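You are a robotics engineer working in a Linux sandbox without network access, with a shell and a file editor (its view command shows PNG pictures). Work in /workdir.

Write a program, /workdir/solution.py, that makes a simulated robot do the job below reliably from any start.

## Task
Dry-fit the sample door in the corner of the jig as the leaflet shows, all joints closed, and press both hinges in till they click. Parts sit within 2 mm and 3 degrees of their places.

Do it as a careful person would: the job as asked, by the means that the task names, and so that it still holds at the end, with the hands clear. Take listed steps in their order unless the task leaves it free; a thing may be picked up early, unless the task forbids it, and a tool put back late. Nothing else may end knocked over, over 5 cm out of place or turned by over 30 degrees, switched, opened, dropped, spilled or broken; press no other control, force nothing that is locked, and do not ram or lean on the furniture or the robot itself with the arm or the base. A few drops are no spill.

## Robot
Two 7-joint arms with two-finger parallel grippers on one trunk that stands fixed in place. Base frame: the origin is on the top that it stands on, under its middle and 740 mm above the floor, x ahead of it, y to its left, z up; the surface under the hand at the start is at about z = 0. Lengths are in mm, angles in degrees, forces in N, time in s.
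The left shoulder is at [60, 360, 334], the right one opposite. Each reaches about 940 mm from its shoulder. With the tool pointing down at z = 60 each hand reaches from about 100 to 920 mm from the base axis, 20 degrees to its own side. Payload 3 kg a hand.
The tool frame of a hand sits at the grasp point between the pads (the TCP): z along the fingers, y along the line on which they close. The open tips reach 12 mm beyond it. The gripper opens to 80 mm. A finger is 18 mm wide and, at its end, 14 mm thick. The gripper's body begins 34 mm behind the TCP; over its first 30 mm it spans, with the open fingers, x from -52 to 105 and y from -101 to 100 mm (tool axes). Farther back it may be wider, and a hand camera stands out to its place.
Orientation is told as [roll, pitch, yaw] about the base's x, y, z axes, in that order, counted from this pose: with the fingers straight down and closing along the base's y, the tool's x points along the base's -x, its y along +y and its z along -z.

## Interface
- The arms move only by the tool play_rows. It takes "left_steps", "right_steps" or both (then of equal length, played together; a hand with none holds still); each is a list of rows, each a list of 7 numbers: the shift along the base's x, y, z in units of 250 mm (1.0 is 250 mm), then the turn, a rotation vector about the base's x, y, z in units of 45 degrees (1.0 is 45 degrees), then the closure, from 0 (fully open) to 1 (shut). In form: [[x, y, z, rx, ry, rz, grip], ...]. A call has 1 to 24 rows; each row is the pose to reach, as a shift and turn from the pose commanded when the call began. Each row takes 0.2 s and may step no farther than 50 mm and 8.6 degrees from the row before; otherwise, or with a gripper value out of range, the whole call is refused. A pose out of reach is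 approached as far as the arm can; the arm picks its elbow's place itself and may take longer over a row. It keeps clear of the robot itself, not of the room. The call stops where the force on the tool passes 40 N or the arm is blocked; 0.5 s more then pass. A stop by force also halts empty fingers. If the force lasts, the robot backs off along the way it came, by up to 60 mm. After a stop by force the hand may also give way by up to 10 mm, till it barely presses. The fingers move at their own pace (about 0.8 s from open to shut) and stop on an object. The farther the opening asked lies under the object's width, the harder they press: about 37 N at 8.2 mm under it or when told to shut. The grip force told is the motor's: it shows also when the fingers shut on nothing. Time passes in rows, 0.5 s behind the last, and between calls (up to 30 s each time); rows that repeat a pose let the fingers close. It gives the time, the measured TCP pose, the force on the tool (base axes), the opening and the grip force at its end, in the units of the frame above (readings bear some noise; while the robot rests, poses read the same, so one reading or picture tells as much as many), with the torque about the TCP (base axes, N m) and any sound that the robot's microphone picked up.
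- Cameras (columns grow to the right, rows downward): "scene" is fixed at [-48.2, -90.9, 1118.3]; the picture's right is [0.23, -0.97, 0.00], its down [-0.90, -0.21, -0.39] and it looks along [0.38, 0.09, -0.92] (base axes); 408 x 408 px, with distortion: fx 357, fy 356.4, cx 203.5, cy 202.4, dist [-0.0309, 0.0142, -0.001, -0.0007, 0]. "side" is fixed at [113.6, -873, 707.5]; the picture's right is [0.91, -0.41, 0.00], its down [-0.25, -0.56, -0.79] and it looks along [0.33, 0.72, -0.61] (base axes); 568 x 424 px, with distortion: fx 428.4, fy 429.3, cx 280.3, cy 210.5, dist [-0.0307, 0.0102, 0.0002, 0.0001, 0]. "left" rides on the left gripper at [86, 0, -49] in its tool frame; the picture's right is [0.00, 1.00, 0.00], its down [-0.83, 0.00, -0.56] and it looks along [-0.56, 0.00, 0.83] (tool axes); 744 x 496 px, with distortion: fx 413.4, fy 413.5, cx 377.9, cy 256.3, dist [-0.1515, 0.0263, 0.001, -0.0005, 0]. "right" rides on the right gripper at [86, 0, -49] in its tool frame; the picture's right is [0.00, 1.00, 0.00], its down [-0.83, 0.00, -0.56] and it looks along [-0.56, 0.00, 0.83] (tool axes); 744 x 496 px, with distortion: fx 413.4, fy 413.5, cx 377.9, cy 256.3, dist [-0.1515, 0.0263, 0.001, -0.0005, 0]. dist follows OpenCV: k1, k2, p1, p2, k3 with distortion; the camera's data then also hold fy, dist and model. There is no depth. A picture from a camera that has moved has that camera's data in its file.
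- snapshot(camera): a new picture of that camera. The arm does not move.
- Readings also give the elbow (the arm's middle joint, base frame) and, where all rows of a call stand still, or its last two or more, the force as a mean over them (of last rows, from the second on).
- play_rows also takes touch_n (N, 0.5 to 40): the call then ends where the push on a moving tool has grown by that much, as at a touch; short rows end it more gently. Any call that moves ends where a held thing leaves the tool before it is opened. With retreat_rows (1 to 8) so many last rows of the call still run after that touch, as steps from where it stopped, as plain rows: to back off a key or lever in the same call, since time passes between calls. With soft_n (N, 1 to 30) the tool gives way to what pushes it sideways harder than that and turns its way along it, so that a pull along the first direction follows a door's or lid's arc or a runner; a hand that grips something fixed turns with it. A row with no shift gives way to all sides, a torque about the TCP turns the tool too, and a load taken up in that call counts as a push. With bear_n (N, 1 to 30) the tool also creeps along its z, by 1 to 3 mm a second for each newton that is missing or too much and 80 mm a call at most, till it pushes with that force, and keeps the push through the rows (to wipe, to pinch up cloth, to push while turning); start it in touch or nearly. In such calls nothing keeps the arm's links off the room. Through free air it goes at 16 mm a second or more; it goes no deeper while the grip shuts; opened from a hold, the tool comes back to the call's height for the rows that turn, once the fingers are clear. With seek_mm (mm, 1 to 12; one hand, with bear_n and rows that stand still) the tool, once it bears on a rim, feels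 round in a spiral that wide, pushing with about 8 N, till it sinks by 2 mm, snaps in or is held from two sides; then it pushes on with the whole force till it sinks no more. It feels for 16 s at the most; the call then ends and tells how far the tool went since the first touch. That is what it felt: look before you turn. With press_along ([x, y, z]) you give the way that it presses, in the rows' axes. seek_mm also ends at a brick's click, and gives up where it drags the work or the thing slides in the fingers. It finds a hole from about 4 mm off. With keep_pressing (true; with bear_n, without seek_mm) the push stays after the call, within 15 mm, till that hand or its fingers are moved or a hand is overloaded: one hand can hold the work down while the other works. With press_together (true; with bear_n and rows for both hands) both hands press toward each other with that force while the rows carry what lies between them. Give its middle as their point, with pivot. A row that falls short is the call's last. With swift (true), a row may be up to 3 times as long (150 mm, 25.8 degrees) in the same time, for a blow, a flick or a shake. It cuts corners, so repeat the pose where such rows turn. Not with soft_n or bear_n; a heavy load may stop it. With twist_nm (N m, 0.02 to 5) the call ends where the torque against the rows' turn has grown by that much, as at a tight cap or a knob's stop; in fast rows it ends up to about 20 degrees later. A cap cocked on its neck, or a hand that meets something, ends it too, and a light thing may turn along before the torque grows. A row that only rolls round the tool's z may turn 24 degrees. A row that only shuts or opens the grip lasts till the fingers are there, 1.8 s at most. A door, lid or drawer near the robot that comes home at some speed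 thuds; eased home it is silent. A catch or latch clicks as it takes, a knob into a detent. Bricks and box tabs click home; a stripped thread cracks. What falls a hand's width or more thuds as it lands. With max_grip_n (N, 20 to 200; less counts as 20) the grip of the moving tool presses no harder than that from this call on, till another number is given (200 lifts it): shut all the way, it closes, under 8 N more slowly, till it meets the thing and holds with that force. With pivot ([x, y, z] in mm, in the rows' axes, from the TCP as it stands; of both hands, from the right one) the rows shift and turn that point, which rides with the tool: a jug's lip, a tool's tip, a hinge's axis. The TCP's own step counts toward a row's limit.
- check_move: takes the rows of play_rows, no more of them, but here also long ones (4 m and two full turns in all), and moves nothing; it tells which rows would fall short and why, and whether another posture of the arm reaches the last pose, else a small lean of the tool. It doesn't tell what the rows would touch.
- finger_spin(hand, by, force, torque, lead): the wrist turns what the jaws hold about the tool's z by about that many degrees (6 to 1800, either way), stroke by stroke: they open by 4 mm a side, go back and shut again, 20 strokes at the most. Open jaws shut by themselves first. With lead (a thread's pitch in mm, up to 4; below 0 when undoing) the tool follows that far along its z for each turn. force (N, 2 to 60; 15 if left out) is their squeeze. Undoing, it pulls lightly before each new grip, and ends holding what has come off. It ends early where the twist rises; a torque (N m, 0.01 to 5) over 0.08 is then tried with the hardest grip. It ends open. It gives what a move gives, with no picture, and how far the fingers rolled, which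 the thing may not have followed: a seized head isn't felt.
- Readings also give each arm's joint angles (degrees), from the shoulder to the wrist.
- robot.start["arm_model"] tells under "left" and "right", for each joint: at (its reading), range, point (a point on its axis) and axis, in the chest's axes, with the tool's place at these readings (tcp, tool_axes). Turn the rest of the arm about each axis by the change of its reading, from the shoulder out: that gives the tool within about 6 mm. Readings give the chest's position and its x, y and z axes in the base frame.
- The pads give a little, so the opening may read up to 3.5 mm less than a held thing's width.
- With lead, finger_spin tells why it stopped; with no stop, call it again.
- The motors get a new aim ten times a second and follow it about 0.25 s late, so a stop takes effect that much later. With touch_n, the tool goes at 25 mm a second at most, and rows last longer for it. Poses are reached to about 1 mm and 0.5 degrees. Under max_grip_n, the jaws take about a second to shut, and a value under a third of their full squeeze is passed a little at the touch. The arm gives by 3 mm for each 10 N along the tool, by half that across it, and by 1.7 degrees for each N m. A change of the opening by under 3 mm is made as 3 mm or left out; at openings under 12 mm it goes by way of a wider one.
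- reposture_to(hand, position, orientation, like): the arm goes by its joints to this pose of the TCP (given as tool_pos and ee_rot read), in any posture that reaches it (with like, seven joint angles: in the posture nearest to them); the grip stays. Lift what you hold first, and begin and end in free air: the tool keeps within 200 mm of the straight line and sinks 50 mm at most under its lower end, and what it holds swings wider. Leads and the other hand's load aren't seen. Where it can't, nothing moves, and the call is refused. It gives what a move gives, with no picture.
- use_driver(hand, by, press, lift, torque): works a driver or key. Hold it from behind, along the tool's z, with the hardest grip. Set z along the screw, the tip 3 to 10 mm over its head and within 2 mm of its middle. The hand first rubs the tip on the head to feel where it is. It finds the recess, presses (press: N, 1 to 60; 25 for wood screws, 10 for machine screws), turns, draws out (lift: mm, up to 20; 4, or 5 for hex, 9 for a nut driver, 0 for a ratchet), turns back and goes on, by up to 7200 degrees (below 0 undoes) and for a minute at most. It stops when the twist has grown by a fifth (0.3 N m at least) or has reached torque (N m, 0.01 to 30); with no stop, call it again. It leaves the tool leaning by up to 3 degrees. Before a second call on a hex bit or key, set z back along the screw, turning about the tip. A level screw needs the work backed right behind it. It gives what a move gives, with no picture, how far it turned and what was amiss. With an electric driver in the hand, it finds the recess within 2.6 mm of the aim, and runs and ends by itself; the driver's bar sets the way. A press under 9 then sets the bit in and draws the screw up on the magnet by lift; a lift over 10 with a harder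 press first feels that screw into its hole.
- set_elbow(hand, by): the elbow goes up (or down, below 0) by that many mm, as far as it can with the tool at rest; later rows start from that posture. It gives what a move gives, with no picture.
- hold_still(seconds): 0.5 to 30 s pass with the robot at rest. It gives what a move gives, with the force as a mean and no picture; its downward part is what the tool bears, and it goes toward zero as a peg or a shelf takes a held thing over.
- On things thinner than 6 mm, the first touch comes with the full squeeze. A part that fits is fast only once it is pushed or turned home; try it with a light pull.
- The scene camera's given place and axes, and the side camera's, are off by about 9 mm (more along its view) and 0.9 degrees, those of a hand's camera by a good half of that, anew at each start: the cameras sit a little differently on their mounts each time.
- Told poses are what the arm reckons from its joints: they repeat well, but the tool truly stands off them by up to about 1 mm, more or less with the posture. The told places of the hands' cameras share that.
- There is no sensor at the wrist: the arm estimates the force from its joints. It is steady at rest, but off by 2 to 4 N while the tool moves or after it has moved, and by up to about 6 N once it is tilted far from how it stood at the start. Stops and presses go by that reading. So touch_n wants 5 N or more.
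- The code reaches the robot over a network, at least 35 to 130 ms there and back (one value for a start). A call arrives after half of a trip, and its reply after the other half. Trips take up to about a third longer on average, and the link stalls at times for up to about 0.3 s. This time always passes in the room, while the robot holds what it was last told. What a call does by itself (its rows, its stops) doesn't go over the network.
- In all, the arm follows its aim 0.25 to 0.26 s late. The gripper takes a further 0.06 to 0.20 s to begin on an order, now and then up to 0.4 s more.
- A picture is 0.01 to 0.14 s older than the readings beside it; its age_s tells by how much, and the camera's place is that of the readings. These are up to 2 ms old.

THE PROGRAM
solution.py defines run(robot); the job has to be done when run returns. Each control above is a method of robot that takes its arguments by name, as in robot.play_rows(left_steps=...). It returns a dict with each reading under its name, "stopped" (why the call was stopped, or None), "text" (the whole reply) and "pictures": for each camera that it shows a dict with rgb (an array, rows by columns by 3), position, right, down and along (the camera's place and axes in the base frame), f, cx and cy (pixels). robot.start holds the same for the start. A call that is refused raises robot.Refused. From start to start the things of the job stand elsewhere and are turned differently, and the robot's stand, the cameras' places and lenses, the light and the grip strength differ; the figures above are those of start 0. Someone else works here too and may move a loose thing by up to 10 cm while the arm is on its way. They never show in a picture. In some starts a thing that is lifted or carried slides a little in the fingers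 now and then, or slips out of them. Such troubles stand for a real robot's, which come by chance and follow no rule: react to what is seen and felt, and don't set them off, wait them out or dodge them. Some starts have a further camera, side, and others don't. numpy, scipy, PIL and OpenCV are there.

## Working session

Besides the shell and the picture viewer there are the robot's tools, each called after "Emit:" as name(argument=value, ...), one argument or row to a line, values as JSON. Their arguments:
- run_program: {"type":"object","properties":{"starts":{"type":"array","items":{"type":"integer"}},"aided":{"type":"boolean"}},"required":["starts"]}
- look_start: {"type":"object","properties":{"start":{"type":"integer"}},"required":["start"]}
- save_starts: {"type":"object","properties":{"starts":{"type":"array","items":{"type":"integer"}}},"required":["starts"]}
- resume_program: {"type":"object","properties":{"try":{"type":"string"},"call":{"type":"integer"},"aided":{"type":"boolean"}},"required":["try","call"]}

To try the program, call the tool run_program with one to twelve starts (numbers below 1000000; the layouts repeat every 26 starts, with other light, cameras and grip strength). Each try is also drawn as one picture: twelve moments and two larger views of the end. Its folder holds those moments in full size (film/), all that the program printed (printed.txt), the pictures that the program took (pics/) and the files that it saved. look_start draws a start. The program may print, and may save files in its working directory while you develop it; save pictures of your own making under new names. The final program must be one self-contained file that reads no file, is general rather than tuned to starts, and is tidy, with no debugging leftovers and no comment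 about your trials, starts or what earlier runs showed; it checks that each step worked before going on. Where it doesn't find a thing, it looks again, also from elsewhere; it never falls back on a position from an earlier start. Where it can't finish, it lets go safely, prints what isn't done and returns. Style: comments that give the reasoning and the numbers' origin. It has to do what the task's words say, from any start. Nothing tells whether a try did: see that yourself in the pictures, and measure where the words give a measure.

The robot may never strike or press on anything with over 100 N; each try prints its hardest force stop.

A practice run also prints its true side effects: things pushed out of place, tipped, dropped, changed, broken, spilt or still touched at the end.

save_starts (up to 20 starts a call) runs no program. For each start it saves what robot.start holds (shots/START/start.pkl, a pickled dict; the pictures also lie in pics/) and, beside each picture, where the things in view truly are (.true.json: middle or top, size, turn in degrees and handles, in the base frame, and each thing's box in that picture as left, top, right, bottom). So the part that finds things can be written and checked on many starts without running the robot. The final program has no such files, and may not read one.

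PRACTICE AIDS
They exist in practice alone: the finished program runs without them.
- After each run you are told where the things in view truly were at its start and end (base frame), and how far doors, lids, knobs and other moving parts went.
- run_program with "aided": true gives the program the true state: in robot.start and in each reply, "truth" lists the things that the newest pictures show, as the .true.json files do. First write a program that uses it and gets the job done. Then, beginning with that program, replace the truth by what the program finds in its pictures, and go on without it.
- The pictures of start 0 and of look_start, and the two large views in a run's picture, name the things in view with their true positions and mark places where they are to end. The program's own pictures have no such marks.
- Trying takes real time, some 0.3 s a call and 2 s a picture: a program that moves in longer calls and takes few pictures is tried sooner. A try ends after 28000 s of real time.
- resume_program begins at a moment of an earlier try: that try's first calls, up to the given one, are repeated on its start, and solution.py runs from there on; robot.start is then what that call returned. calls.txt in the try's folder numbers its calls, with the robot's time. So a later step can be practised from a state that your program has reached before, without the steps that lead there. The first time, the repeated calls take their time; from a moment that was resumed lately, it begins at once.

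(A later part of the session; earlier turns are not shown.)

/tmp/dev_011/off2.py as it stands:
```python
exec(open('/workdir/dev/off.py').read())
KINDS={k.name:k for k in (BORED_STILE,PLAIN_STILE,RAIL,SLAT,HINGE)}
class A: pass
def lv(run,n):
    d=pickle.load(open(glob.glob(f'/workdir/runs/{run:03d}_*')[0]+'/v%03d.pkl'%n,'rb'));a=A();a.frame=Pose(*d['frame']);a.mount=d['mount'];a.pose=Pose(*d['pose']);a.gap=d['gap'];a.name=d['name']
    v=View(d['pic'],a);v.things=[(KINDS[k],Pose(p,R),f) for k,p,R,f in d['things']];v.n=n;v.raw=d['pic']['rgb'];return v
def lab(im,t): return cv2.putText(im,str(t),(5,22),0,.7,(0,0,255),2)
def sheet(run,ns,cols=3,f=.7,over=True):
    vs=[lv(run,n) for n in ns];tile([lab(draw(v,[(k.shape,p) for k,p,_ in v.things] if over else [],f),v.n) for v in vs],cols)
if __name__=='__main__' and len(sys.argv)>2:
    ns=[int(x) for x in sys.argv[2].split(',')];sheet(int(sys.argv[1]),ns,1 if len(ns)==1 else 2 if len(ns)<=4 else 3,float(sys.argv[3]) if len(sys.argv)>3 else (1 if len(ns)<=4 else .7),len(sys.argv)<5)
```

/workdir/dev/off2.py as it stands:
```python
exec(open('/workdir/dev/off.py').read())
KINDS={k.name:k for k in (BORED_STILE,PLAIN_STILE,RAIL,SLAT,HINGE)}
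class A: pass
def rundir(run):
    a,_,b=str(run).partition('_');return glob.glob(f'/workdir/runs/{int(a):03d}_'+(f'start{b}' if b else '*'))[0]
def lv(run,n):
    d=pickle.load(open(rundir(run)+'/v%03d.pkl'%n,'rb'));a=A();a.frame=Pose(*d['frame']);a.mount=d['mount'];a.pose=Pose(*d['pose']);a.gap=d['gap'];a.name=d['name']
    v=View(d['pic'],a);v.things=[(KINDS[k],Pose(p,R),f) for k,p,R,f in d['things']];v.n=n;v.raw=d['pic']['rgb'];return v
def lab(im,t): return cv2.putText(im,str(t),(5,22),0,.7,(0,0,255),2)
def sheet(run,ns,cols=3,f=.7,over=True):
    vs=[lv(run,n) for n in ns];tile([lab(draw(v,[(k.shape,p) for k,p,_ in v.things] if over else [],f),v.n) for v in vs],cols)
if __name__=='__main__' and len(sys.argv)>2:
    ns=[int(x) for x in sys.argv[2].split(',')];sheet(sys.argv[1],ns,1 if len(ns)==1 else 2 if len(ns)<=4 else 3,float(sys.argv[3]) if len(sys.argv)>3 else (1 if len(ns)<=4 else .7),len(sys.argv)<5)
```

```bash
cd /workdir; cut -c1-170 runs/028_start119/log.txt | head -60
```

```text
  TROUBLE no arm reaches there
  side not seen -1
 groove rail [ 259.3 -165.6   19. ] y88.9 t0.0 False
t596 second rail offset [130.77, -442.09, -12.0] yaw 88.94  t0.0
t600 REVIEW (-0.5 0.7 -0.0) (-0.6 0.5 0.1) (0.0 0.0 -0.1) (-0.0 0.2 0.1) (-0.0 0.4 0.1) (-0.8 1.5 0.3)
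  TROUBLE no arm reaches there
  side not seen -1
 groove rail [ 259.2 -165.6   19. ] y88.9 t0.0 False
t605 second rail offset [130.72, -442.08, -12.0] yaw 88.94  t0.0
 > lay
  TROUBLE no arm reaches there
 > drag
  move l t617 aim [ 258.2 -222.8   33.2] d [ 0.2 -0.5  0. ] F [ 1.2 -1.2  1.5] gap 0.0 J [-58, 21, 24, 160, -12, 57, 10] stopped in row 11 (left hand): the force on the t
  move l t618 aim [ 258.2 -222.8   29.2] d [-0.6 -0.9  4. ] F [ 1.2 -1.  19.4] gap 0.0 J [-58, 21, 24, 160, -12, 57, 10]  
  dragged to [ 259.3 -316.1   19. ] y88.9 t0.0 l t622 aim [ 258.2 -372.8   63.2] d [ 0.1  0.4 -0.4] F [-0.  -1.2 -0.4] gap 0.0 J [-63, 20, 13, 145, -21, 70, -2]  
  TROUBLE the rail had to be dragged out first
  best measure [6] [ 258.1 -289.4   19. ] y90.4 t0.0 moved [-1.2 26.7  0. ] s0.86 w0.00 k1.20
 groove rail [ 258.1 -289.4   19. ] y90.4 t0.0 True
t626 second rail offset [129.57, -565.85, -12.0] yaw 90.35  t0.0
t633 REVIEW (-0.4 0.7 -0.0) (-0.5 0.5 0.1) (-0.0 0.0 0.0) (-0.0 0.3 0.0) (-0.0 0.4 0.2) (-0.6 1.5 0.3)
t636 second rail offset [130.27, -567.63, -12.0] yaw 90.35  t0.0
 > lay
  glide cost 8.5
t678 second rail offset [23.24, 24.98, 0.0] yaw -0.15  t0.0
 > slide [0. 0.]
t700 second rail offset [0.01, 0.6, 0.0] yaw 0.04  t0.0
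t702 REVIEW (-0.7 0.6 -0.0) (-0.6 0.3 0.1) (0.0 0.0 0.0) (0.0 0.0 0.0) (0.0 0.0 0.0) (-0.7 1.6 0.3) (-0.5 1.0 0.2)
```

```bash
cd /workdir && ls dev && wc -l dev/p*.py && cat dev/build.sh && cat dev/drylib.py && cat dev/dry.py
```

```text
build.sh
calib0.py
dbg.py
dry.py
drylib.py
ed.py
explib.py
he0_left.npy
he0_right.npy
kin0.py
kin1.py
mkres.py
mont.py
mz.py
off.py
off2.py
old16
old20
old22
p0_head.py
p1_motion.py
p2_vision.py
p3_things.py
p4_shop.py
p5_job.py
sum.sh
truth.py
    17 dev/p0_head.py
   463 dev/p1_motion.py
   341 dev/p2_vision.py
    85 dev/p3_things.py
   389 dev/p4_shop.py
   659 dev/p5_job.py
  1954 total
#!/bin/bash
# usage: build.sh [extra files...]
cd /workdir/dev; cat p[0-9]_*.py "$@" > ../solution.py; python3 -m py_compile ../solution.py && wc -l ../solution.py
exec(open('/workdir/dev/off2.py').read());exec(open('/workdir/dev/truth.py').read())
S=int(sys.argv[1]);V=len(sys.argv)>2
st=pickle.load(open(f'/workdir/shots/{S}/start.pkl','rb'))
T0=things(S);leaf=[t for t in T0 if t['name']=='leaflet'][0]
(sc,jig),=Plan([View(st['pictures']['scene'])],(-50,-1000),(900,1000),4.).search(JIG,Pose.flat(0,0,0,0),180+np.arange(-30,31,3),1)
if sc<.25: jig=Pose.flat(leaf['centre'][0]-142,leaf['centre'][1]+159,0,180)
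jig=Pose.flat(round(jig.p[0]/50)*50,round((jig.p[1]-10)/50)*50+10,0,180)
jig=Pose.flat(jig.p[0],{5:160,8:260,18:160}.get(S,jig.p[1]),0,180)
if S==18: jig.p[0]=500
class R:
    class Refused(Exception): pass
    def __init__(s): s.start=st;s.o={k:v for k,v in st.items() if k!='pictures'};s.o.update(stopped=None,text='');s.t=0;s.width=0
    def put(s,a,pose,q):
        r,p,y=Rotation.from_matrix(pose.R@TOOL_DOWN).as_euler('xyz',degrees=True)
        s.o=dict(s.o);s.o.update({a.name+'_tool_pos':pose.p,a.name+'_ee_rot':[r,p,y],a.name+'_joint angles':q,'text':''});return s.o
    def reposture_to(s,hand,position,orientation,like):
        a=s.arms[hand];s.t+=1.7;return s.put(a,a.tool_at(np.array(like)),like)
    def play_rows(s,**k):
        n=[x for x in k if x.endswith('_steps')][0];a=s.arms[n[:-6]];rows=k[n];s.t+=.7+.2*len(rows)
        r=np.array(rows[-1]);base=a.frame*a.aim;goal=Pose(base.p+r[:3]*250,Rotation.from_rotvec(r[3:6]*45,degrees=True).as_matrix()@base.R)
        q=a.postures(a.frame.inverse()*goal);q=q[((q>a.low)&(q<a.high)).all(1)]
        if not len(q): print('   !! no posture for row',a.name,goal.p,sys._getframe(3).f_code.co_name);q=a.joints[None]
        q=q[np.abs(q-a.joints).max(1).argmin()]
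        if np.abs(q-a.joints).max()>60 and abs(q[1])>5: print('   !! jump',a.name,goal.p,[sys._getframe(k).f_code.co_name for k in (3,4,5)],a.joints.round(),q.round())
        o=s.put(a,goal,q);o[a.name+'_finger_gap']=max(80*(1-r[6]),s.width)
        if sys._getframe(3).f_code.co_name=='press_in': a.clicked=True
        return o
class FF:
    share=worst=1;worth=1.25;slack=.3;hits=shown=np.ones(30)
    def __init__(s,shape,pose,*a,**k): s.pose=pose
class VV:
    def __init__(s,a): s.arm=a;s.told=a.pose
    def warmth(s,p): return np.zeros(len(p))
Fit=FF;Shop.snap=lambda self,a:VV(a);Shop.find_jig=lambda self:jig;Shop.jig_in=lambda *a:Pose.flat(0,0,0,0)
def fl(self):
    self.look(corners((-50,-110,0),(-170,420,240))[[0,2,5,7]],[vec(x,155,380) for x in (130,60,200)])
    c=Pose.flat(*leaf['centre'][:2],0,leaf['yaw']);self.mark_room(jig,jig.inverse()*c*Pose.flat(0,-96.5,0,0),213)
Shop.find_leaflet=fl
def sv(self,height=380):
    n=0
    for x,y in SURVEY:
        try: self.look_down(patch(vec(x,y,0),120,220),height);n+=1
        except Trouble: print('   !! no survey view',x,y)
    K={'bored stile':BORED_STILE,'plain stile':PLAIN_STILE,'door rail':RAIL,'beaded slat':SLAT,'cup hinge':HINGE};self.loose=[]
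    for t in T0:
        k=K.get(t['name'])
        if k is HINGE:
            rest=HINGE.rests[0 if t['tilt']>100 else 1 if t['tilt']<20 else 2];p=Pose.flat(0,0,0,t['yaw'])*rest;p=p.shifted((t['centre']-p((0,.8,30)))*(1,1,0))
        elif k: p=Pose.flat(*t['centre'][:2],t['foot_top_z'][1],t['yaw'])
        if k: self.loose.append(Thing(k,jig.inverse()*p))
Shop.survey=sv
Shop.shows_groove=lambda self,t,side:side==-1
co=Joiner.close_on
def co2(self,arm,thing,tool,width,opening): self.robot.width=width-.5;co(self,arm,thing,tool,width,opening)
Joiner.close_on=co2
lg=Joiner.let_go
def lg2(self,*a): lg(self,*a);self.robot.width=0
Joiner.let_go=lg2
ch=Shop.choose;log=[]
def ch2(self,options,arms=None,further=None):
    who=sys._getframe(1).f_code.co_name
    if who=='take': who=sys._getframe(2).f_code.co_name
    try: arm,o=ch(self,options,arms,further)
    except Trouble: log.append(who+':NONE');raise
    c=o[0]+sum(arm.cost(p) for p in o[1])
    if who not in('look','calibrate') or c>9: log.append('%s:%s%.0f'%(who[:3],arm.name[0],c))
    return arm,o
Shop.choose=ch2
_g=Arm.glide
def g2(self,*a):
    r=_g(self,*a)
    if sys._getframe(1).f_code.co_name=='carry': log.append('g%.0f'%r[0])
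    return r
Arm.glide=g2
_ca=Joiner.carry
def ca2(self,arm,thing,grip,put):
    qs=[];rp=Arm.reposture
    def rp2(s,q): qs.append(s.joints+(q-s.joints)*np.linspace(0,1,8)[:,None]);rp(s,q)
    Arm.reposture=rp2
    try: _ca(self,arm,thing,grip,put)
    finally: Arm.reposture=rp
    ps=[arm.frame.inverse()*arm.tool_at(q)*grip.inverse() for q in np.vstack(qs)]
    h=max(p.p[2] for p in ps);tilt=max(math.degrees(math.acos(min(1,p.R[2,2]))) for p in ps) if thing.kind is not HINGE else 0
    out=max(np.abs(p.p[:2]-np.clip(p.p[:2],*WELL_INSIDE)).sum() for p in ps)
    if h>150 or tilt>20 or out>50: log[-1]+='(h%.0f t%.0f o%.0f)'%(h,tilt,out)
Joiner.carry=ca2
_T=Trouble.__init__
def _tr(self,*a):
    _T(self,*a)
    if 'no arm' not in a[0]: log.append('<%s>'%a[0])
Trouble.__init__=_tr
exec(open('/workdir/dev/drylib.py').read())
ATTEMPTS=7
r=R();j=Joiner(r);r.arms={a.name:a for a in j.arms};t=time.time()
try: j.build();j.stand_back();e='OK'
except Trouble as x: e='FAIL %s'%x
print(S,jig.p[:2],e,'t%.0f cpu%.0f'%(r.t,time.time()-t),' '.join(log))
```

```bash
cd /workdir && cat dev/p0_head.py dev/p1_motion.py
```

```text
import itertools
import math

import cv2
import numpy as np
from scipy.ndimage import map_coordinates
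from scipy.optimize import least_squares
from scipy.spatial.transform import Rotation


class Trouble(Exception):
    """A step did not go as planned; whoever catches it looks again or gives up."""


class OutOfReach(Trouble):
    """No arm has a posture for what was asked; nothing has moved."""


# ---------------------------------------------------------------------------------------------
# Rotations
# ---------------------------------------------------------------------------------------------

def turn(axis, degrees):
    """Rotation matrix (or a stack of them) about x, y or z (0, 1, 2)."""
    cos, sin = np.cos(np.radians(degrees)), np.sin(np.radians(degrees))
    i, j = (axis + 1) % 3, (axis + 2) % 3
    out = np.zeros(np.shape(degrees) + (3, 3))
    out[..., axis, axis] = 1
    out[..., i, i] = out[..., j, j] = cos
    out[..., j, i], out[..., i, j] = sin, -sin
    return out


def apply(rot, vec):
    return np.einsum("...ij,...j->...i", rot, vec)


def vec(*values):
    return np.array(values, float)


def wrap(degrees, period=360.0):
    return (degrees + period / 2) % period - period / 2


UP = vec(0, 0, 1)
TOOL_DOWN = np.diag([-1.0, 1.0, -1.0])      # the tool's axes at roll = pitch = yaw = 0


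def tool_axes(yaw, pitch=0.0, roll=0.0):
    """The fingers close across the heading `yaw` and the camera looks along it. A positive
    pitch leans the wrist forward along the heading."""
    return turn(2, yaw) @ turn(1, pitch) @ turn(0, roll) @ TOOL_DOWN


def tool_angles(axes):
    """Roll, pitch and yaw of a tool's axes."""
    return Rotation.from_matrix(axes @ TOOL_DOWN).as_euler("xyz", degrees=True)


class Pose:
    """A rigid placement: origin `p` and axes `R` (columns) in a parent frame."""

    def __init__(self, p, R):
        self.p, self.R = np.array(p, float), np.array(R, float)

    @staticmethod
    def flat(x, y, z, yaw):
        return Pose((x, y, z), turn(2, yaw))

    def __call__(self, points):
        return np.asarray(points, float) @ self.R.T + self.p

    def __mul__(self, other):
        return Pose(self(other.p), self.R @ other.R)

    def inverse(self):
        return Pose(-self.R.T @ self.p, self.R.T)

    def shifted(self, by):
        return Pose(self.p + by, self.R)

    @property
    def yaw(self):
        return math.degrees(math.atan2(self.R[1, 0], self.R[0, 0]))


def above(pose, height):
    return pose.shifted(UP * height)


# ---------------------------------------------------------------------------------------------
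# Arms
# ---------------------------------------------------------------------------------------------

# Link vectors with all joints at zero (arm straight up), worked out from robot.start["arm_model"]:
# shoulder to elbow, elbow to wrist, wrist to TCP. The joints turn about z, y, z, y, z, y, z.
UPPER_ARM, FOREARM, HAND = vec(82.5, 0, 316), vec(-82.5, 0, 384), vec(-88, 0, 207)
TIP = 12.0                                  # the finger tips lie this far beyond the TCP
FINGER_WIDTH, FINGER_THICK = 18.0, 14.0
FULL_GAP = 80.0
FINGER_TIPS = vec(*[(0, y, TIP) for y in range(-54, 55, 27)])      # at any opening

# Balls that cover an arm: (link, x, y, z, radius). Links 0 to 3 count from the shoulder, 4 from
# the elbow, 5 from the wrist, 7 from the TCP. The hand's come from the robot's description.
BALLS = np.array([
    (0, 0, 0, -270, 80), (0, -70, 0, -270, 80), (0, 0, 0, -180, 60), (0, 0, 0, -110, 60),
    (1, 0, 62, 0, 72), (1, 0, -62, 0, 72), (1, 0, 0, 0, 60), (2, 0, 0, 90, 60),
    (2, 0, 0, 160, 58), (2, 0, 0, 230, 58), (3, 82, 55, 316, 58), (3, 82, -55, 316, 58),
    (4, -82, 0, 100, 58), (4, -82, 0, 170, 56), (5, 0, 70, -130, 35), (5, 0, -70, -130, 35),
    (5, 0, 70, -70, 40), (5, 0, -70, -70, 40), (5, 0, 60, 0, 52), (5, 0, -60, 0, 52),
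    (7, 0, 0, -235, 48), (7, 0, 0, -185, 48), (7, 0, 0, -130, 50), (7, 0, 70, -66, 33),
    (7, 0, -70, -66, 33), (7, 0, 25, -66, 33), (7, 0, -25, -66, 33), (7, 86, 0, -52, 24),
    (7, 55, 0, -85, 18), (7, -32, 0, -60, 24), (7, -48, -48, -135, 30), (7, 0, 95, -115, 12),
    (7, 0, 46, -14, 12), (7, 0, -46, -14, 12)], float)
BALL_LINK, BALL_AT, BALL_RADIUS = BALLS[:, 0].astype(int), BALLS[:, 1:4], BALLS[:, 4]
FINGER_BALLS = 2                            # the last two: they are meant to come near things
OWN_MARGIN = 34.0                           # the robot refuses a posture with less between the balls
# The camera post stands on the base's origin, with a thicker foot.
POST = np.array([(10, 0, 60, 75)] + [(0, 0, z, 40) for z in range(150, 900, 60)], float)

# The outer parts lie only some 30 mm from the table's edges; this is 100 mm in (jig's frame).
WELL_INSIDE = vec(-140, -240), vec(400, 700)


def with_tips(load):
    return FINGER_TIPS if load is None else np.vstack([load, FINGER_TIPS])


class Room:
    """What the arms have to keep off. The robot avoids only itself."""

    def __init__(self):
        self.solids = {}                    # name: convex body as (outward normals, offsets)

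    def set_box(self, name, pose, low, high, cuts=()):
        """A box in the frame `pose`, less the half spaces `cuts` (normal, point on the plane)."""
        faces = [(-axis, low) for axis in np.eye(3)] + [(axis, high) for axis in np.eye(3)]
        faces += list(cuts)
        normals = np.array([pose.R @ n / np.linalg.norm(n) for n, _ in faces])
        self.solids[name] = normals, (normals * pose([at for _, at in faces])).sum(1)

    def distance(self, points, passing):
        """The solid named "target" is what the hand goes for or holds: it counts only for an empty
        hand in `passing`."""
        out = np.full(points.shape[:-1], 500.0)
        for name, (normals, offsets) in self.solids.items():
            if passing or name != "target":
                out = np.minimum(out, (points @ normals.T - offsets).max(-1))
        return out


class Arm:
    """One arm. Long moves go through planned joint postures, since many parts lie so near a
    shoulder that only a folded wrist reaches them; short ones are straight rows. Poses count in
    `frame`, which is the base's until the arm has seen the jig and the jig's from then on."""

    def __init__(self, robot, name, room):
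        self.robot, self.name, self.room = robot, name, room
        self.side = 1 if name == "left" else -1
        self.shoulder = vec(60, 360 * self.side, 334)
        self.signs = vec(-self.side, 1, -self.side, 1, -self.side, 1, -self.side)
        self.low, self.high = np.array(robot.start["arm_model"][name]["range"], float).T
        self.other = None
        self.shunned = np.zeros((0, 7))     # postures that the robot has refused to go to
        self.frame = Pose.flat(0, 0, 0, 0)
        self.mount = np.zeros(6)            # the hand camera's error of seat, see View
        self.clicked = False
        self.read(robot.start)
        self.aim = self.pose
        self.parked = self.joints           # where this arm waits while the other one moves
        self.closure = float(np.clip(1 - self.gap / FULL_GAP, 0, 1))

    def read(self, reply):
        roll, pitch, yaw = reply[self.name + "_ee_rot"]
        self.pose = self.frame.inverse() * Pose(reply[self.name + "_tool_pos"], tool_axes(yaw, pitch, roll))
        self.joints = np.array(reply[self.name + "_joint angles"], float)
        self.force = np.array(reply[self.name + "_ft_force"], float) @ self.frame.R
        self.gap = reply[self.name + "_finger_gap"]
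        self.clicked |= any(sound in str(reply.get("heard")) for sound in ("snap", "click"))
        self.reply = reply

    def shift_frame(self, to):
        self.frame, self.aim = self.frame * to, to.inverse() * self.aim
        self.read(self.reply)

    # -- kinematics ---------------------------------------------------------------------------

    def frames(self, joints):
        """Axes and origins of the links 0 to 7 for a stack of postures."""
        angles = joints * self.signs
        axes = [np.broadcast_to(np.eye(3), joints.shape[:-1] + (3, 3))]
        for j in range(7):
            axes.append(axes[-1] @ turn(1 if j % 2 else 2, angles[..., j]))
        shoulder = self.shoulder + 0 * joints[..., :3]
        elbow = shoulder + axes[3] @ UPPER_ARM
        wrist = elbow + axes[4] @ FOREARM
        origins = [shoulder] * 4 + [elbow, wrist, wrist, wrist + axes[6] @ HAND]
        return np.stack(axes, -3), np.stack(origins, -2)

    def tool_at(self, joints):
        axes, origins = self.frames(joints)
        return Pose(origins[7], axes[7])

    def balls(self, joints):
        axes, origins = self.frames(joints)
        return origins[..., BALL_LINK, :] + apply(axes[..., BALL_LINK, :, :], BALL_AT)

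    def obstacles(self):
        """Balls (x, y, z, radius) round the post and the other arm, from which the robot wants more room."""
        return np.vstack([POST, np.c_[self.other.balls(self.other.parked), BALL_RADIUS + 25]])

    def agility(self, joints):
        """The tool's speed (m or rad) in its slowest direction, for a radian of the joints. The robot
        finds no way to a posture with less than about 0.1."""
        axes, origins = self.frames(joints)
        spins = np.stack([axes[:, j + 1, :, 1 if j % 2 else 2] for j in range(7)], 1)
        shifts = np.cross(spins, origins[:, 7:] - origins[:, 1:]) / 1000
        return np.linalg.svd(np.dstack([shifts, spins]), compute_uv=False)[:, -1]

    def postures(self, pose):
        """All postures that give a pose, NaN where there is none. The last joint is stepped
        through its range; it fixes the wrist point, and the rest follows in closed form, with
        two choices at the wrist and two at the shoulder. A row keeps its meaning between poses."""
        pose = self.frame * pose
        q7 = np.arange(self.low[6] + 4, self.high[6] - 3, 4.0) * self.signs[6]
        axes6 = pose.R @ turn(2, -q7)
        reach = pose.p - axes6 @ HAND - self.shoulder
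        upper, fore = np.linalg.norm(UPPER_ARM), np.linalg.norm(FOREARM)
        kink = math.asin(UPPER_ARM[0] / upper) - math.asin(FOREARM[0] / fore)
        found = []
        with np.errstate(invalid="ignore", divide="ignore"):
            q4 = np.degrees(kink + np.arccos(((reach ** 2).sum(1) - upper ** 2 - fore ** 2)
                                             / (2 * upper * fore)))
            in4 = turn(1, -q4) @ UPPER_ARM + FOREARM
            in6 = apply(axes6.transpose(0, 2, 1), reach)
            spread = np.arccos(in4[:, 2] / np.hypot(in6[:, 0], in6[:, 2]))
            for wrist in (1, -1):
                q6 = wrap(np.degrees(np.arctan2(-in6[:, 0], in6[:, 2]) + wrist * spread) - 90) + 90
                in5 = apply(turn(1, q6), in6)
                q5 = np.degrees(np.arctan2(-in5[:, 1] / in4[:, 0], in5[:, 0] / in4[:, 0]))
                m = axes6 @ turn(1, -q6) @ turn(2, -q5) @ turn(1, -q4)
                for s in (1, -1):
                    first = np.c_[np.arctan2(s * m[:, 1, 2], s * m[:, 0, 2]),
                                  s * np.arccos(m[:, 2, 2]),
                                  np.arctan2(s * m[:, 2, 1], -s * m[:, 2, 0])]
                    found.append(np.c_[np.degrees(first), q4, q5, q6, q7] * self.signs)
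        return np.vstack(found)

    def clearances(self, joints, passing=False):
        """Distance to spare from the robot's own parts, and from the table and the room's solids."""
        balls = self.balls(joints)
        near, far, moving = BALL_LINK <= 2, BALL_LINK >= 5, BALL_LINK >= 2
        own = np.linalg.norm(balls[:, near, None] - balls[:, None, far], axis=-1)
        own = (own - BALL_RADIUS[near, None] - BALL_RADIUS[far]).min((1, 2))
        fixed = self.obstacles()
        rest = np.linalg.norm(balls[:, moving, None] - fixed[:, :3], axis=-1)
        rest = (rest - BALL_RADIUS[moving, None] - fixed[:, 3]).min((1, 2))
        room = self.room.distance(balls[:, moving], passing) - BALL_RADIUS[moving]
        table = (balls[:, moving, 2] - BALL_RADIUS[moving])[:, :-FINGER_BALLS]
        return np.minimum(own, rest + 10) - OWN_MARGIN, np.minimum(room.min(1), table.min(1))

    def strain(self, joints):
        """How awkward postures are: near a joint's end, a collision or a dead point; inf if impossible."""
        margin = np.minimum(joints - self.low, self.high - joints).min(1)
        out = np.full(len(joints), np.inf)
        ok = margin > 2.5
        if ok.any():
            own, room = self.clearances(joints[ok])
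            cost = (np.maximum(0, 1 - margin[ok] / 16) ** 2 * 12 + np.maximum(0, 5 - margin[ok]) * 3
                    + np.maximum(0, 1 - own / 25) ** 2 * 12
                    + np.maximum(0, 1 - room / 25) ** 2 * 10
                    + np.maximum(0, 1 - self.agility(joints[ok]) / 0.15) ** 2 * 15
                    + (np.abs(joints[ok, None] - self.shunned).max(2) < 15).sum(1) * 8)
            out[ok] = np.where((own > -5) & (room > 3), cost, np.inf)
        return out

    def choices(self, poses):
        """Postures for the first of some nearby poses from which rows reach the others too,
        as (costs, postures), best first."""
        stack = np.stack([self.postures(pose) for pose in poses])
        swing = np.abs(stack - stack[0]).max((0, 2))
        inside = ((stack > self.low) & (stack < self.high)).all((0, 2)) & (swing < 70)
        if not inside.any():
            return np.zeros(0), np.zeros((0, 7))
        stack, swing = stack[:, inside], swing[inside]
        first = stack[0]
        cost = np.max([self.strain(joints) for joints in stack], 0)
        # An upright elbow and an unfolded wrist leave rows the most freedom.
        cost += (first[:, 2] / 70) ** 2 + (first[:, 4] / 110) ** 2 + (swing / 50) ** 2
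        cost += np.abs(first - self.joints).max(1) / 200
        order = np.argsort(cost)[:np.isfinite(cost).sum()]
        return cost[order], first[order]

    def cost(self, poses):
        costs, _ = self.choices(poses)
        return costs[0] if len(costs) else np.inf

    # -- long moves ---------------------------------------------------------------------------

    def leg_costs(self, starts, ends, floor, load, steps=14):
        """Costs of straight joint moves. Finger tips and `load` (points in tool axes, or None) stay
        above `floor`. A load is best kept low and well inside the table's edges, in case it slips."""
        share = np.linspace(0, 1, steps)[None, :, None]
        joints = (starts[:, None] * (1 - share) + ends[:, None] * share).reshape(-1, 7)
        own, room = self.clearances(joints, load is None)
        axes, origins = self.frames(joints)
        points = origins[:, 7, None] + with_tips(load) @ axes[:, 7].transpose(0, 2, 1)
        height, risk = points[..., 2].min(1), np.zeros(len(joints))
        room = np.minimum(room, self.room.distance(points, load is None).min(1))
        if load is not None:
            fixed = np.vstack([self.obstacles(), np.c_[self.balls(self.joints), BALL_RADIUS][BALL_LINK == 0]])
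            apart = np.linalg.norm(points[:, :, None] - fixed[:, :3], axis=-1) - fixed[:, 3]
            room = np.minimum(room, apart.min((1, 2)))
            place = self.frame.inverse()(origins[:, 7])[:, :2]
            risk = height / 60 + np.abs(place - np.clip(place, *WELL_INSIDE)).sum(1) / 20
        own, room, height, risk = (v.reshape(len(starts), steps) for v in (own, room, height, risk))
        risk += np.maximum(0, 1 - own / 20) ** 2 * 8 + np.maximum(0, 1 - room / 30) ** 2 * 12
        # The balls are generous, so a move may begin inside one; it must not get any deeper.
        free = ((own.min(1) >= np.minimum(0, own[:, [0, -1]].min(1)) - 2)
                & (room.min(1) >= np.minimum(2, room[:, 0])) & (height.min(1) >= floor))
        return np.where(free, np.abs(ends - starts).max(1) / 100 + risk.mean(1), np.inf)

    def route(self, goal, floor, load, tries):
        """Postures to pass on the way to `goal`: none, or up to two drawn at random."""
        start = self.joints
        direct = self.leg_costs(start[None], goal[None], floor, load, 40)[0]
        rng = np.random.default_rng(tries)
        if tries == 0 and np.isfinite(direct) and load is None:
            return [goal]
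        best, way = (direct if tries == 0 else np.inf), [goal]
        for scatter in (8, 20, 40):
            share = rng.uniform(0, 1, (160, 1))
            vias = start + share * (goal - start) + rng.normal(0, scatter, (160, 7))
            vias = np.clip(vias, self.low + 5, self.high - 5)
            out = self.leg_costs(np.tile(start, (160, 1)), vias, floor, load) + self.strain(vias)
            back = self.leg_costs(vias, np.tile(goal, (160, 1)), floor, load) + self.strain(vias)
            options = [((out[i] + back[i]) * 0.7, [vias[i]]) for i in range(160)]
            if not np.isfinite(out + back).any():
                pairs = list(itertools.product(np.argsort(out)[:12], np.argsort(back)[:12]))
                middle = self.leg_costs(*(vias[list(k)] for k in zip(*pairs)), floor, load)
                options = [(out[i] + m + back[j], [vias[i], vias[j]])
                           for (i, j), m in zip(pairs, middle)]
            for cost, stops in sorted(options, key=lambda option: option[0])[:5]:
                chain = np.array([start, *stops, goal])
                if cost < best and np.isfinite(self.leg_costs(chain[:-1], chain[1:], floor, load, 40)).all():
                    best, way = cost, stops + [goal]
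            if np.isfinite(best):
                return way
        return None

    def easiest_chain(self, layers):
        """One posture from each of a series of `choices`, with small steps between them, as
        (cost, postures). The ends count in full, those passed on the way by a fifth."""
        if not all(len(costs) for costs, _ in layers):
            return np.inf, None
        total, trail = layers[0][0], []
        for (_, before), (costs, postures) in zip(layers, layers[1:]):
            through = total[:, None] + (np.abs(before[:, None] - postures).max(2) / 40) ** 3
            trail.append(through.argmin(0))
            total = through.min(0) + costs * (1 if len(trail) == len(layers) - 1 else 0.2)
        picks = [total.argmin()]
        for back in trail[::-1]:
            picks.append(back[picks[-1]])
        return total.min(), np.array([postures[k] for (_, postures), k in zip(layers, picks[::-1])])

    def glide(self, start, end, first, last, floor, load):
        """Postures that take a load from one pose to another just above `floor`, and what that costs
        beyond the best of `first` and `last`, the choices at the two ends. The way is straight, or
        bows toward the table's middle, upward or round the leaflet. The hand turns either way round,
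        mostly in mid-course."""
        best = np.inf, None
        if not (len(first[0]) and len(last[0])):
            return best
        angles, change = tool_angles(start.R), wrap(tool_angles(end.R) - tool_angles(start.R))
        spins = [change] + [change - UP * 360 * np.sign(change[2])] * int(abs(change[2]) > 90)
        ways = np.sign([sum(WELL_INSIDE)[0] - start.p[0] - end.p[0], start.p[1] - end.p[1], 1])
        bows = vec((0, 0, 0), (130, 0, 0), (65, 0, 110), (260, 0, 0), (150, 460, 0)) * ways
        for bow, spin in itertools.product(bows, spins):
            count = math.ceil(max(np.linalg.norm([end.p - start.p, bow]) / 75, np.abs(spin).max() / 20))
            layers = [first]
            for share in np.arange(1, count) / count:
                pose = Pose(start.p + (end.p - start.p) * share + 2 * bow * share * (1 - share),
                            tool_axes(*(angles + spin * share ** 2 * (3 - 2 * share))[::-1]))
                layers.append(self.choices([above(pose, max(0, floor + 14 - pose(load)[:, 2].min()))]))
                if not len(layers[-1][0]):
                    break
            cost, chain = self.easiest_chain(layers + [last])
            cost -= first[0][0] + last[0][0]
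            if cost < best[0]:
                # Between two postures the load sags a little.
                cost += self.leg_costs(chain[:-1], chain[1:], floor - 4, load).mean()
                best = min(best, (cost, chain), key=lambda pair: pair[0])
            if best[0] < 5:
                break
        return best

    def follow(self, way, floor, load):
        """Go through some postures; False if the robot refuses. The path is sent in short pieces,
        so that the robot has no room to choose a way of its own. One that it refuses is left out
        if the way to the next is free."""
        stops, refused = [self.joints], False
        for stop in way:
            stops += list(np.linspace(stops[-1], stop, 2 + int(np.abs(stop - stops[-1]).max() / 50))[1:])
        for stop in stops[1:]:
            if refused and np.isinf(self.leg_costs(self.joints[None], stop[None], floor, load, 40)[0]):
                break
            try:
                self.reposture(stop)
                refused = False
            except self.robot.Refused:
                self.shunned, refused = np.vstack([self.shunned, stop]), True
        return not refused

    def travel(self, poses, floor=45.0, load=None, like=None):
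        """Go to the first of `poses`, in a posture that suits the others too, or else in `like`."""
        for tries in range(5):
            goals = self.choices(poses)[1] if like is None or tries > 1 else [like]
            if not len(goals):
                break
            lowest = min(floor, *(pose(with_tips(load))[:, 2].min() - 3 for pose in (self.pose, poses[0])))
            way = self.route(goals[0], lowest, load, tries)
            if way and self.follow(way, lowest, load):
                return
            if not way and tries:
                self.shunned = np.vstack([self.shunned, goals[0]])
        raise Trouble(f"the {self.name} arm finds no way to {poses[0].p.round()}")

    def reposture(self, joints):
        pose = self.tool_at(joints)
        reply = self.robot.reposture_to(hand=self.name, position=pose.p.tolist(),
                                        orientation=tool_angles(pose.R).tolist(), like=joints.tolist())
        self.read(reply)
        self.aim = self.pose if reply["stopped"] else self.frame.inverse() * pose
        if reply["stopped"]:
            raise Trouble(f"the {self.name} arm was stopped: {reply['stopped']}")

    # -- short moves --------------------------------------------------------------------------

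    def play(self, rows, **options):
        rows = [(np.reshape(row, (2, 3)) @ self.frame.R.T).ravel().tolist() + [self.closure] for row in rows]
        try:
            self.read(self.robot.play_rows(**{self.name + "_steps": rows}, **options))
        except self.robot.Refused as refusal:
            return f"refused: {refusal}"
        return self.reply["stopped"]

    def move(self, goal, step=20.0, settle=0, **options):
        """A straight move, `step` mm a row, then `settle` rows at rest. Returns why it was
        stopped, or None."""
        while True:
            shift = goal.p - self.aim.p
            twist = Rotation.from_matrix(goal.R @ self.aim.R.T).as_rotvec(degrees=True)
            total = max(1, math.ceil(max(np.linalg.norm(shift) / step, np.linalg.norm(twist) / 6)))
            count = min(total, 24 - settle)
            rows = [np.r_[shift / 250, twist / 45] * k / total for k in range(1, count + 1)]
            stopped = self.play(rows + [rows[-1]] * (settle if count == total else 0), **options)
            share = count / total
            if stopped:                     # the commanded pose is then as far on as the tool got
                share = (self.pose.p - self.aim.p) @ shift / max(shift @ shift, 1e-6)
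            part = Rotation.from_rotvec(twist * np.clip(share, 0, 1), degrees=True).as_matrix()
            self.aim = Pose(self.aim.p + shift * share, part @ self.aim.R)
            if not stopped and "short" in self.reply["text"]:
                stopped = "out of reach"
            if stopped and "row's line" not in stopped:
                self.aim = self.pose
            if stopped or count == total:
                return stopped

    def go(self, goal, step=20.0, **options):
        """A straight move through what should be free air."""
        stopped = self.move(goal, step, **options)
        if stopped:
            raise Trouble(f"the {self.name} hand was stopped near {self.pose.p.round()}: {stopped}")

    def set_gap(self, gap, **options):
        self.closure = float(np.clip(1 - gap / FULL_GAP, 0, 1))
        if self.play([np.zeros(6)] * 2, **options):
            self.aim = self.pose
```

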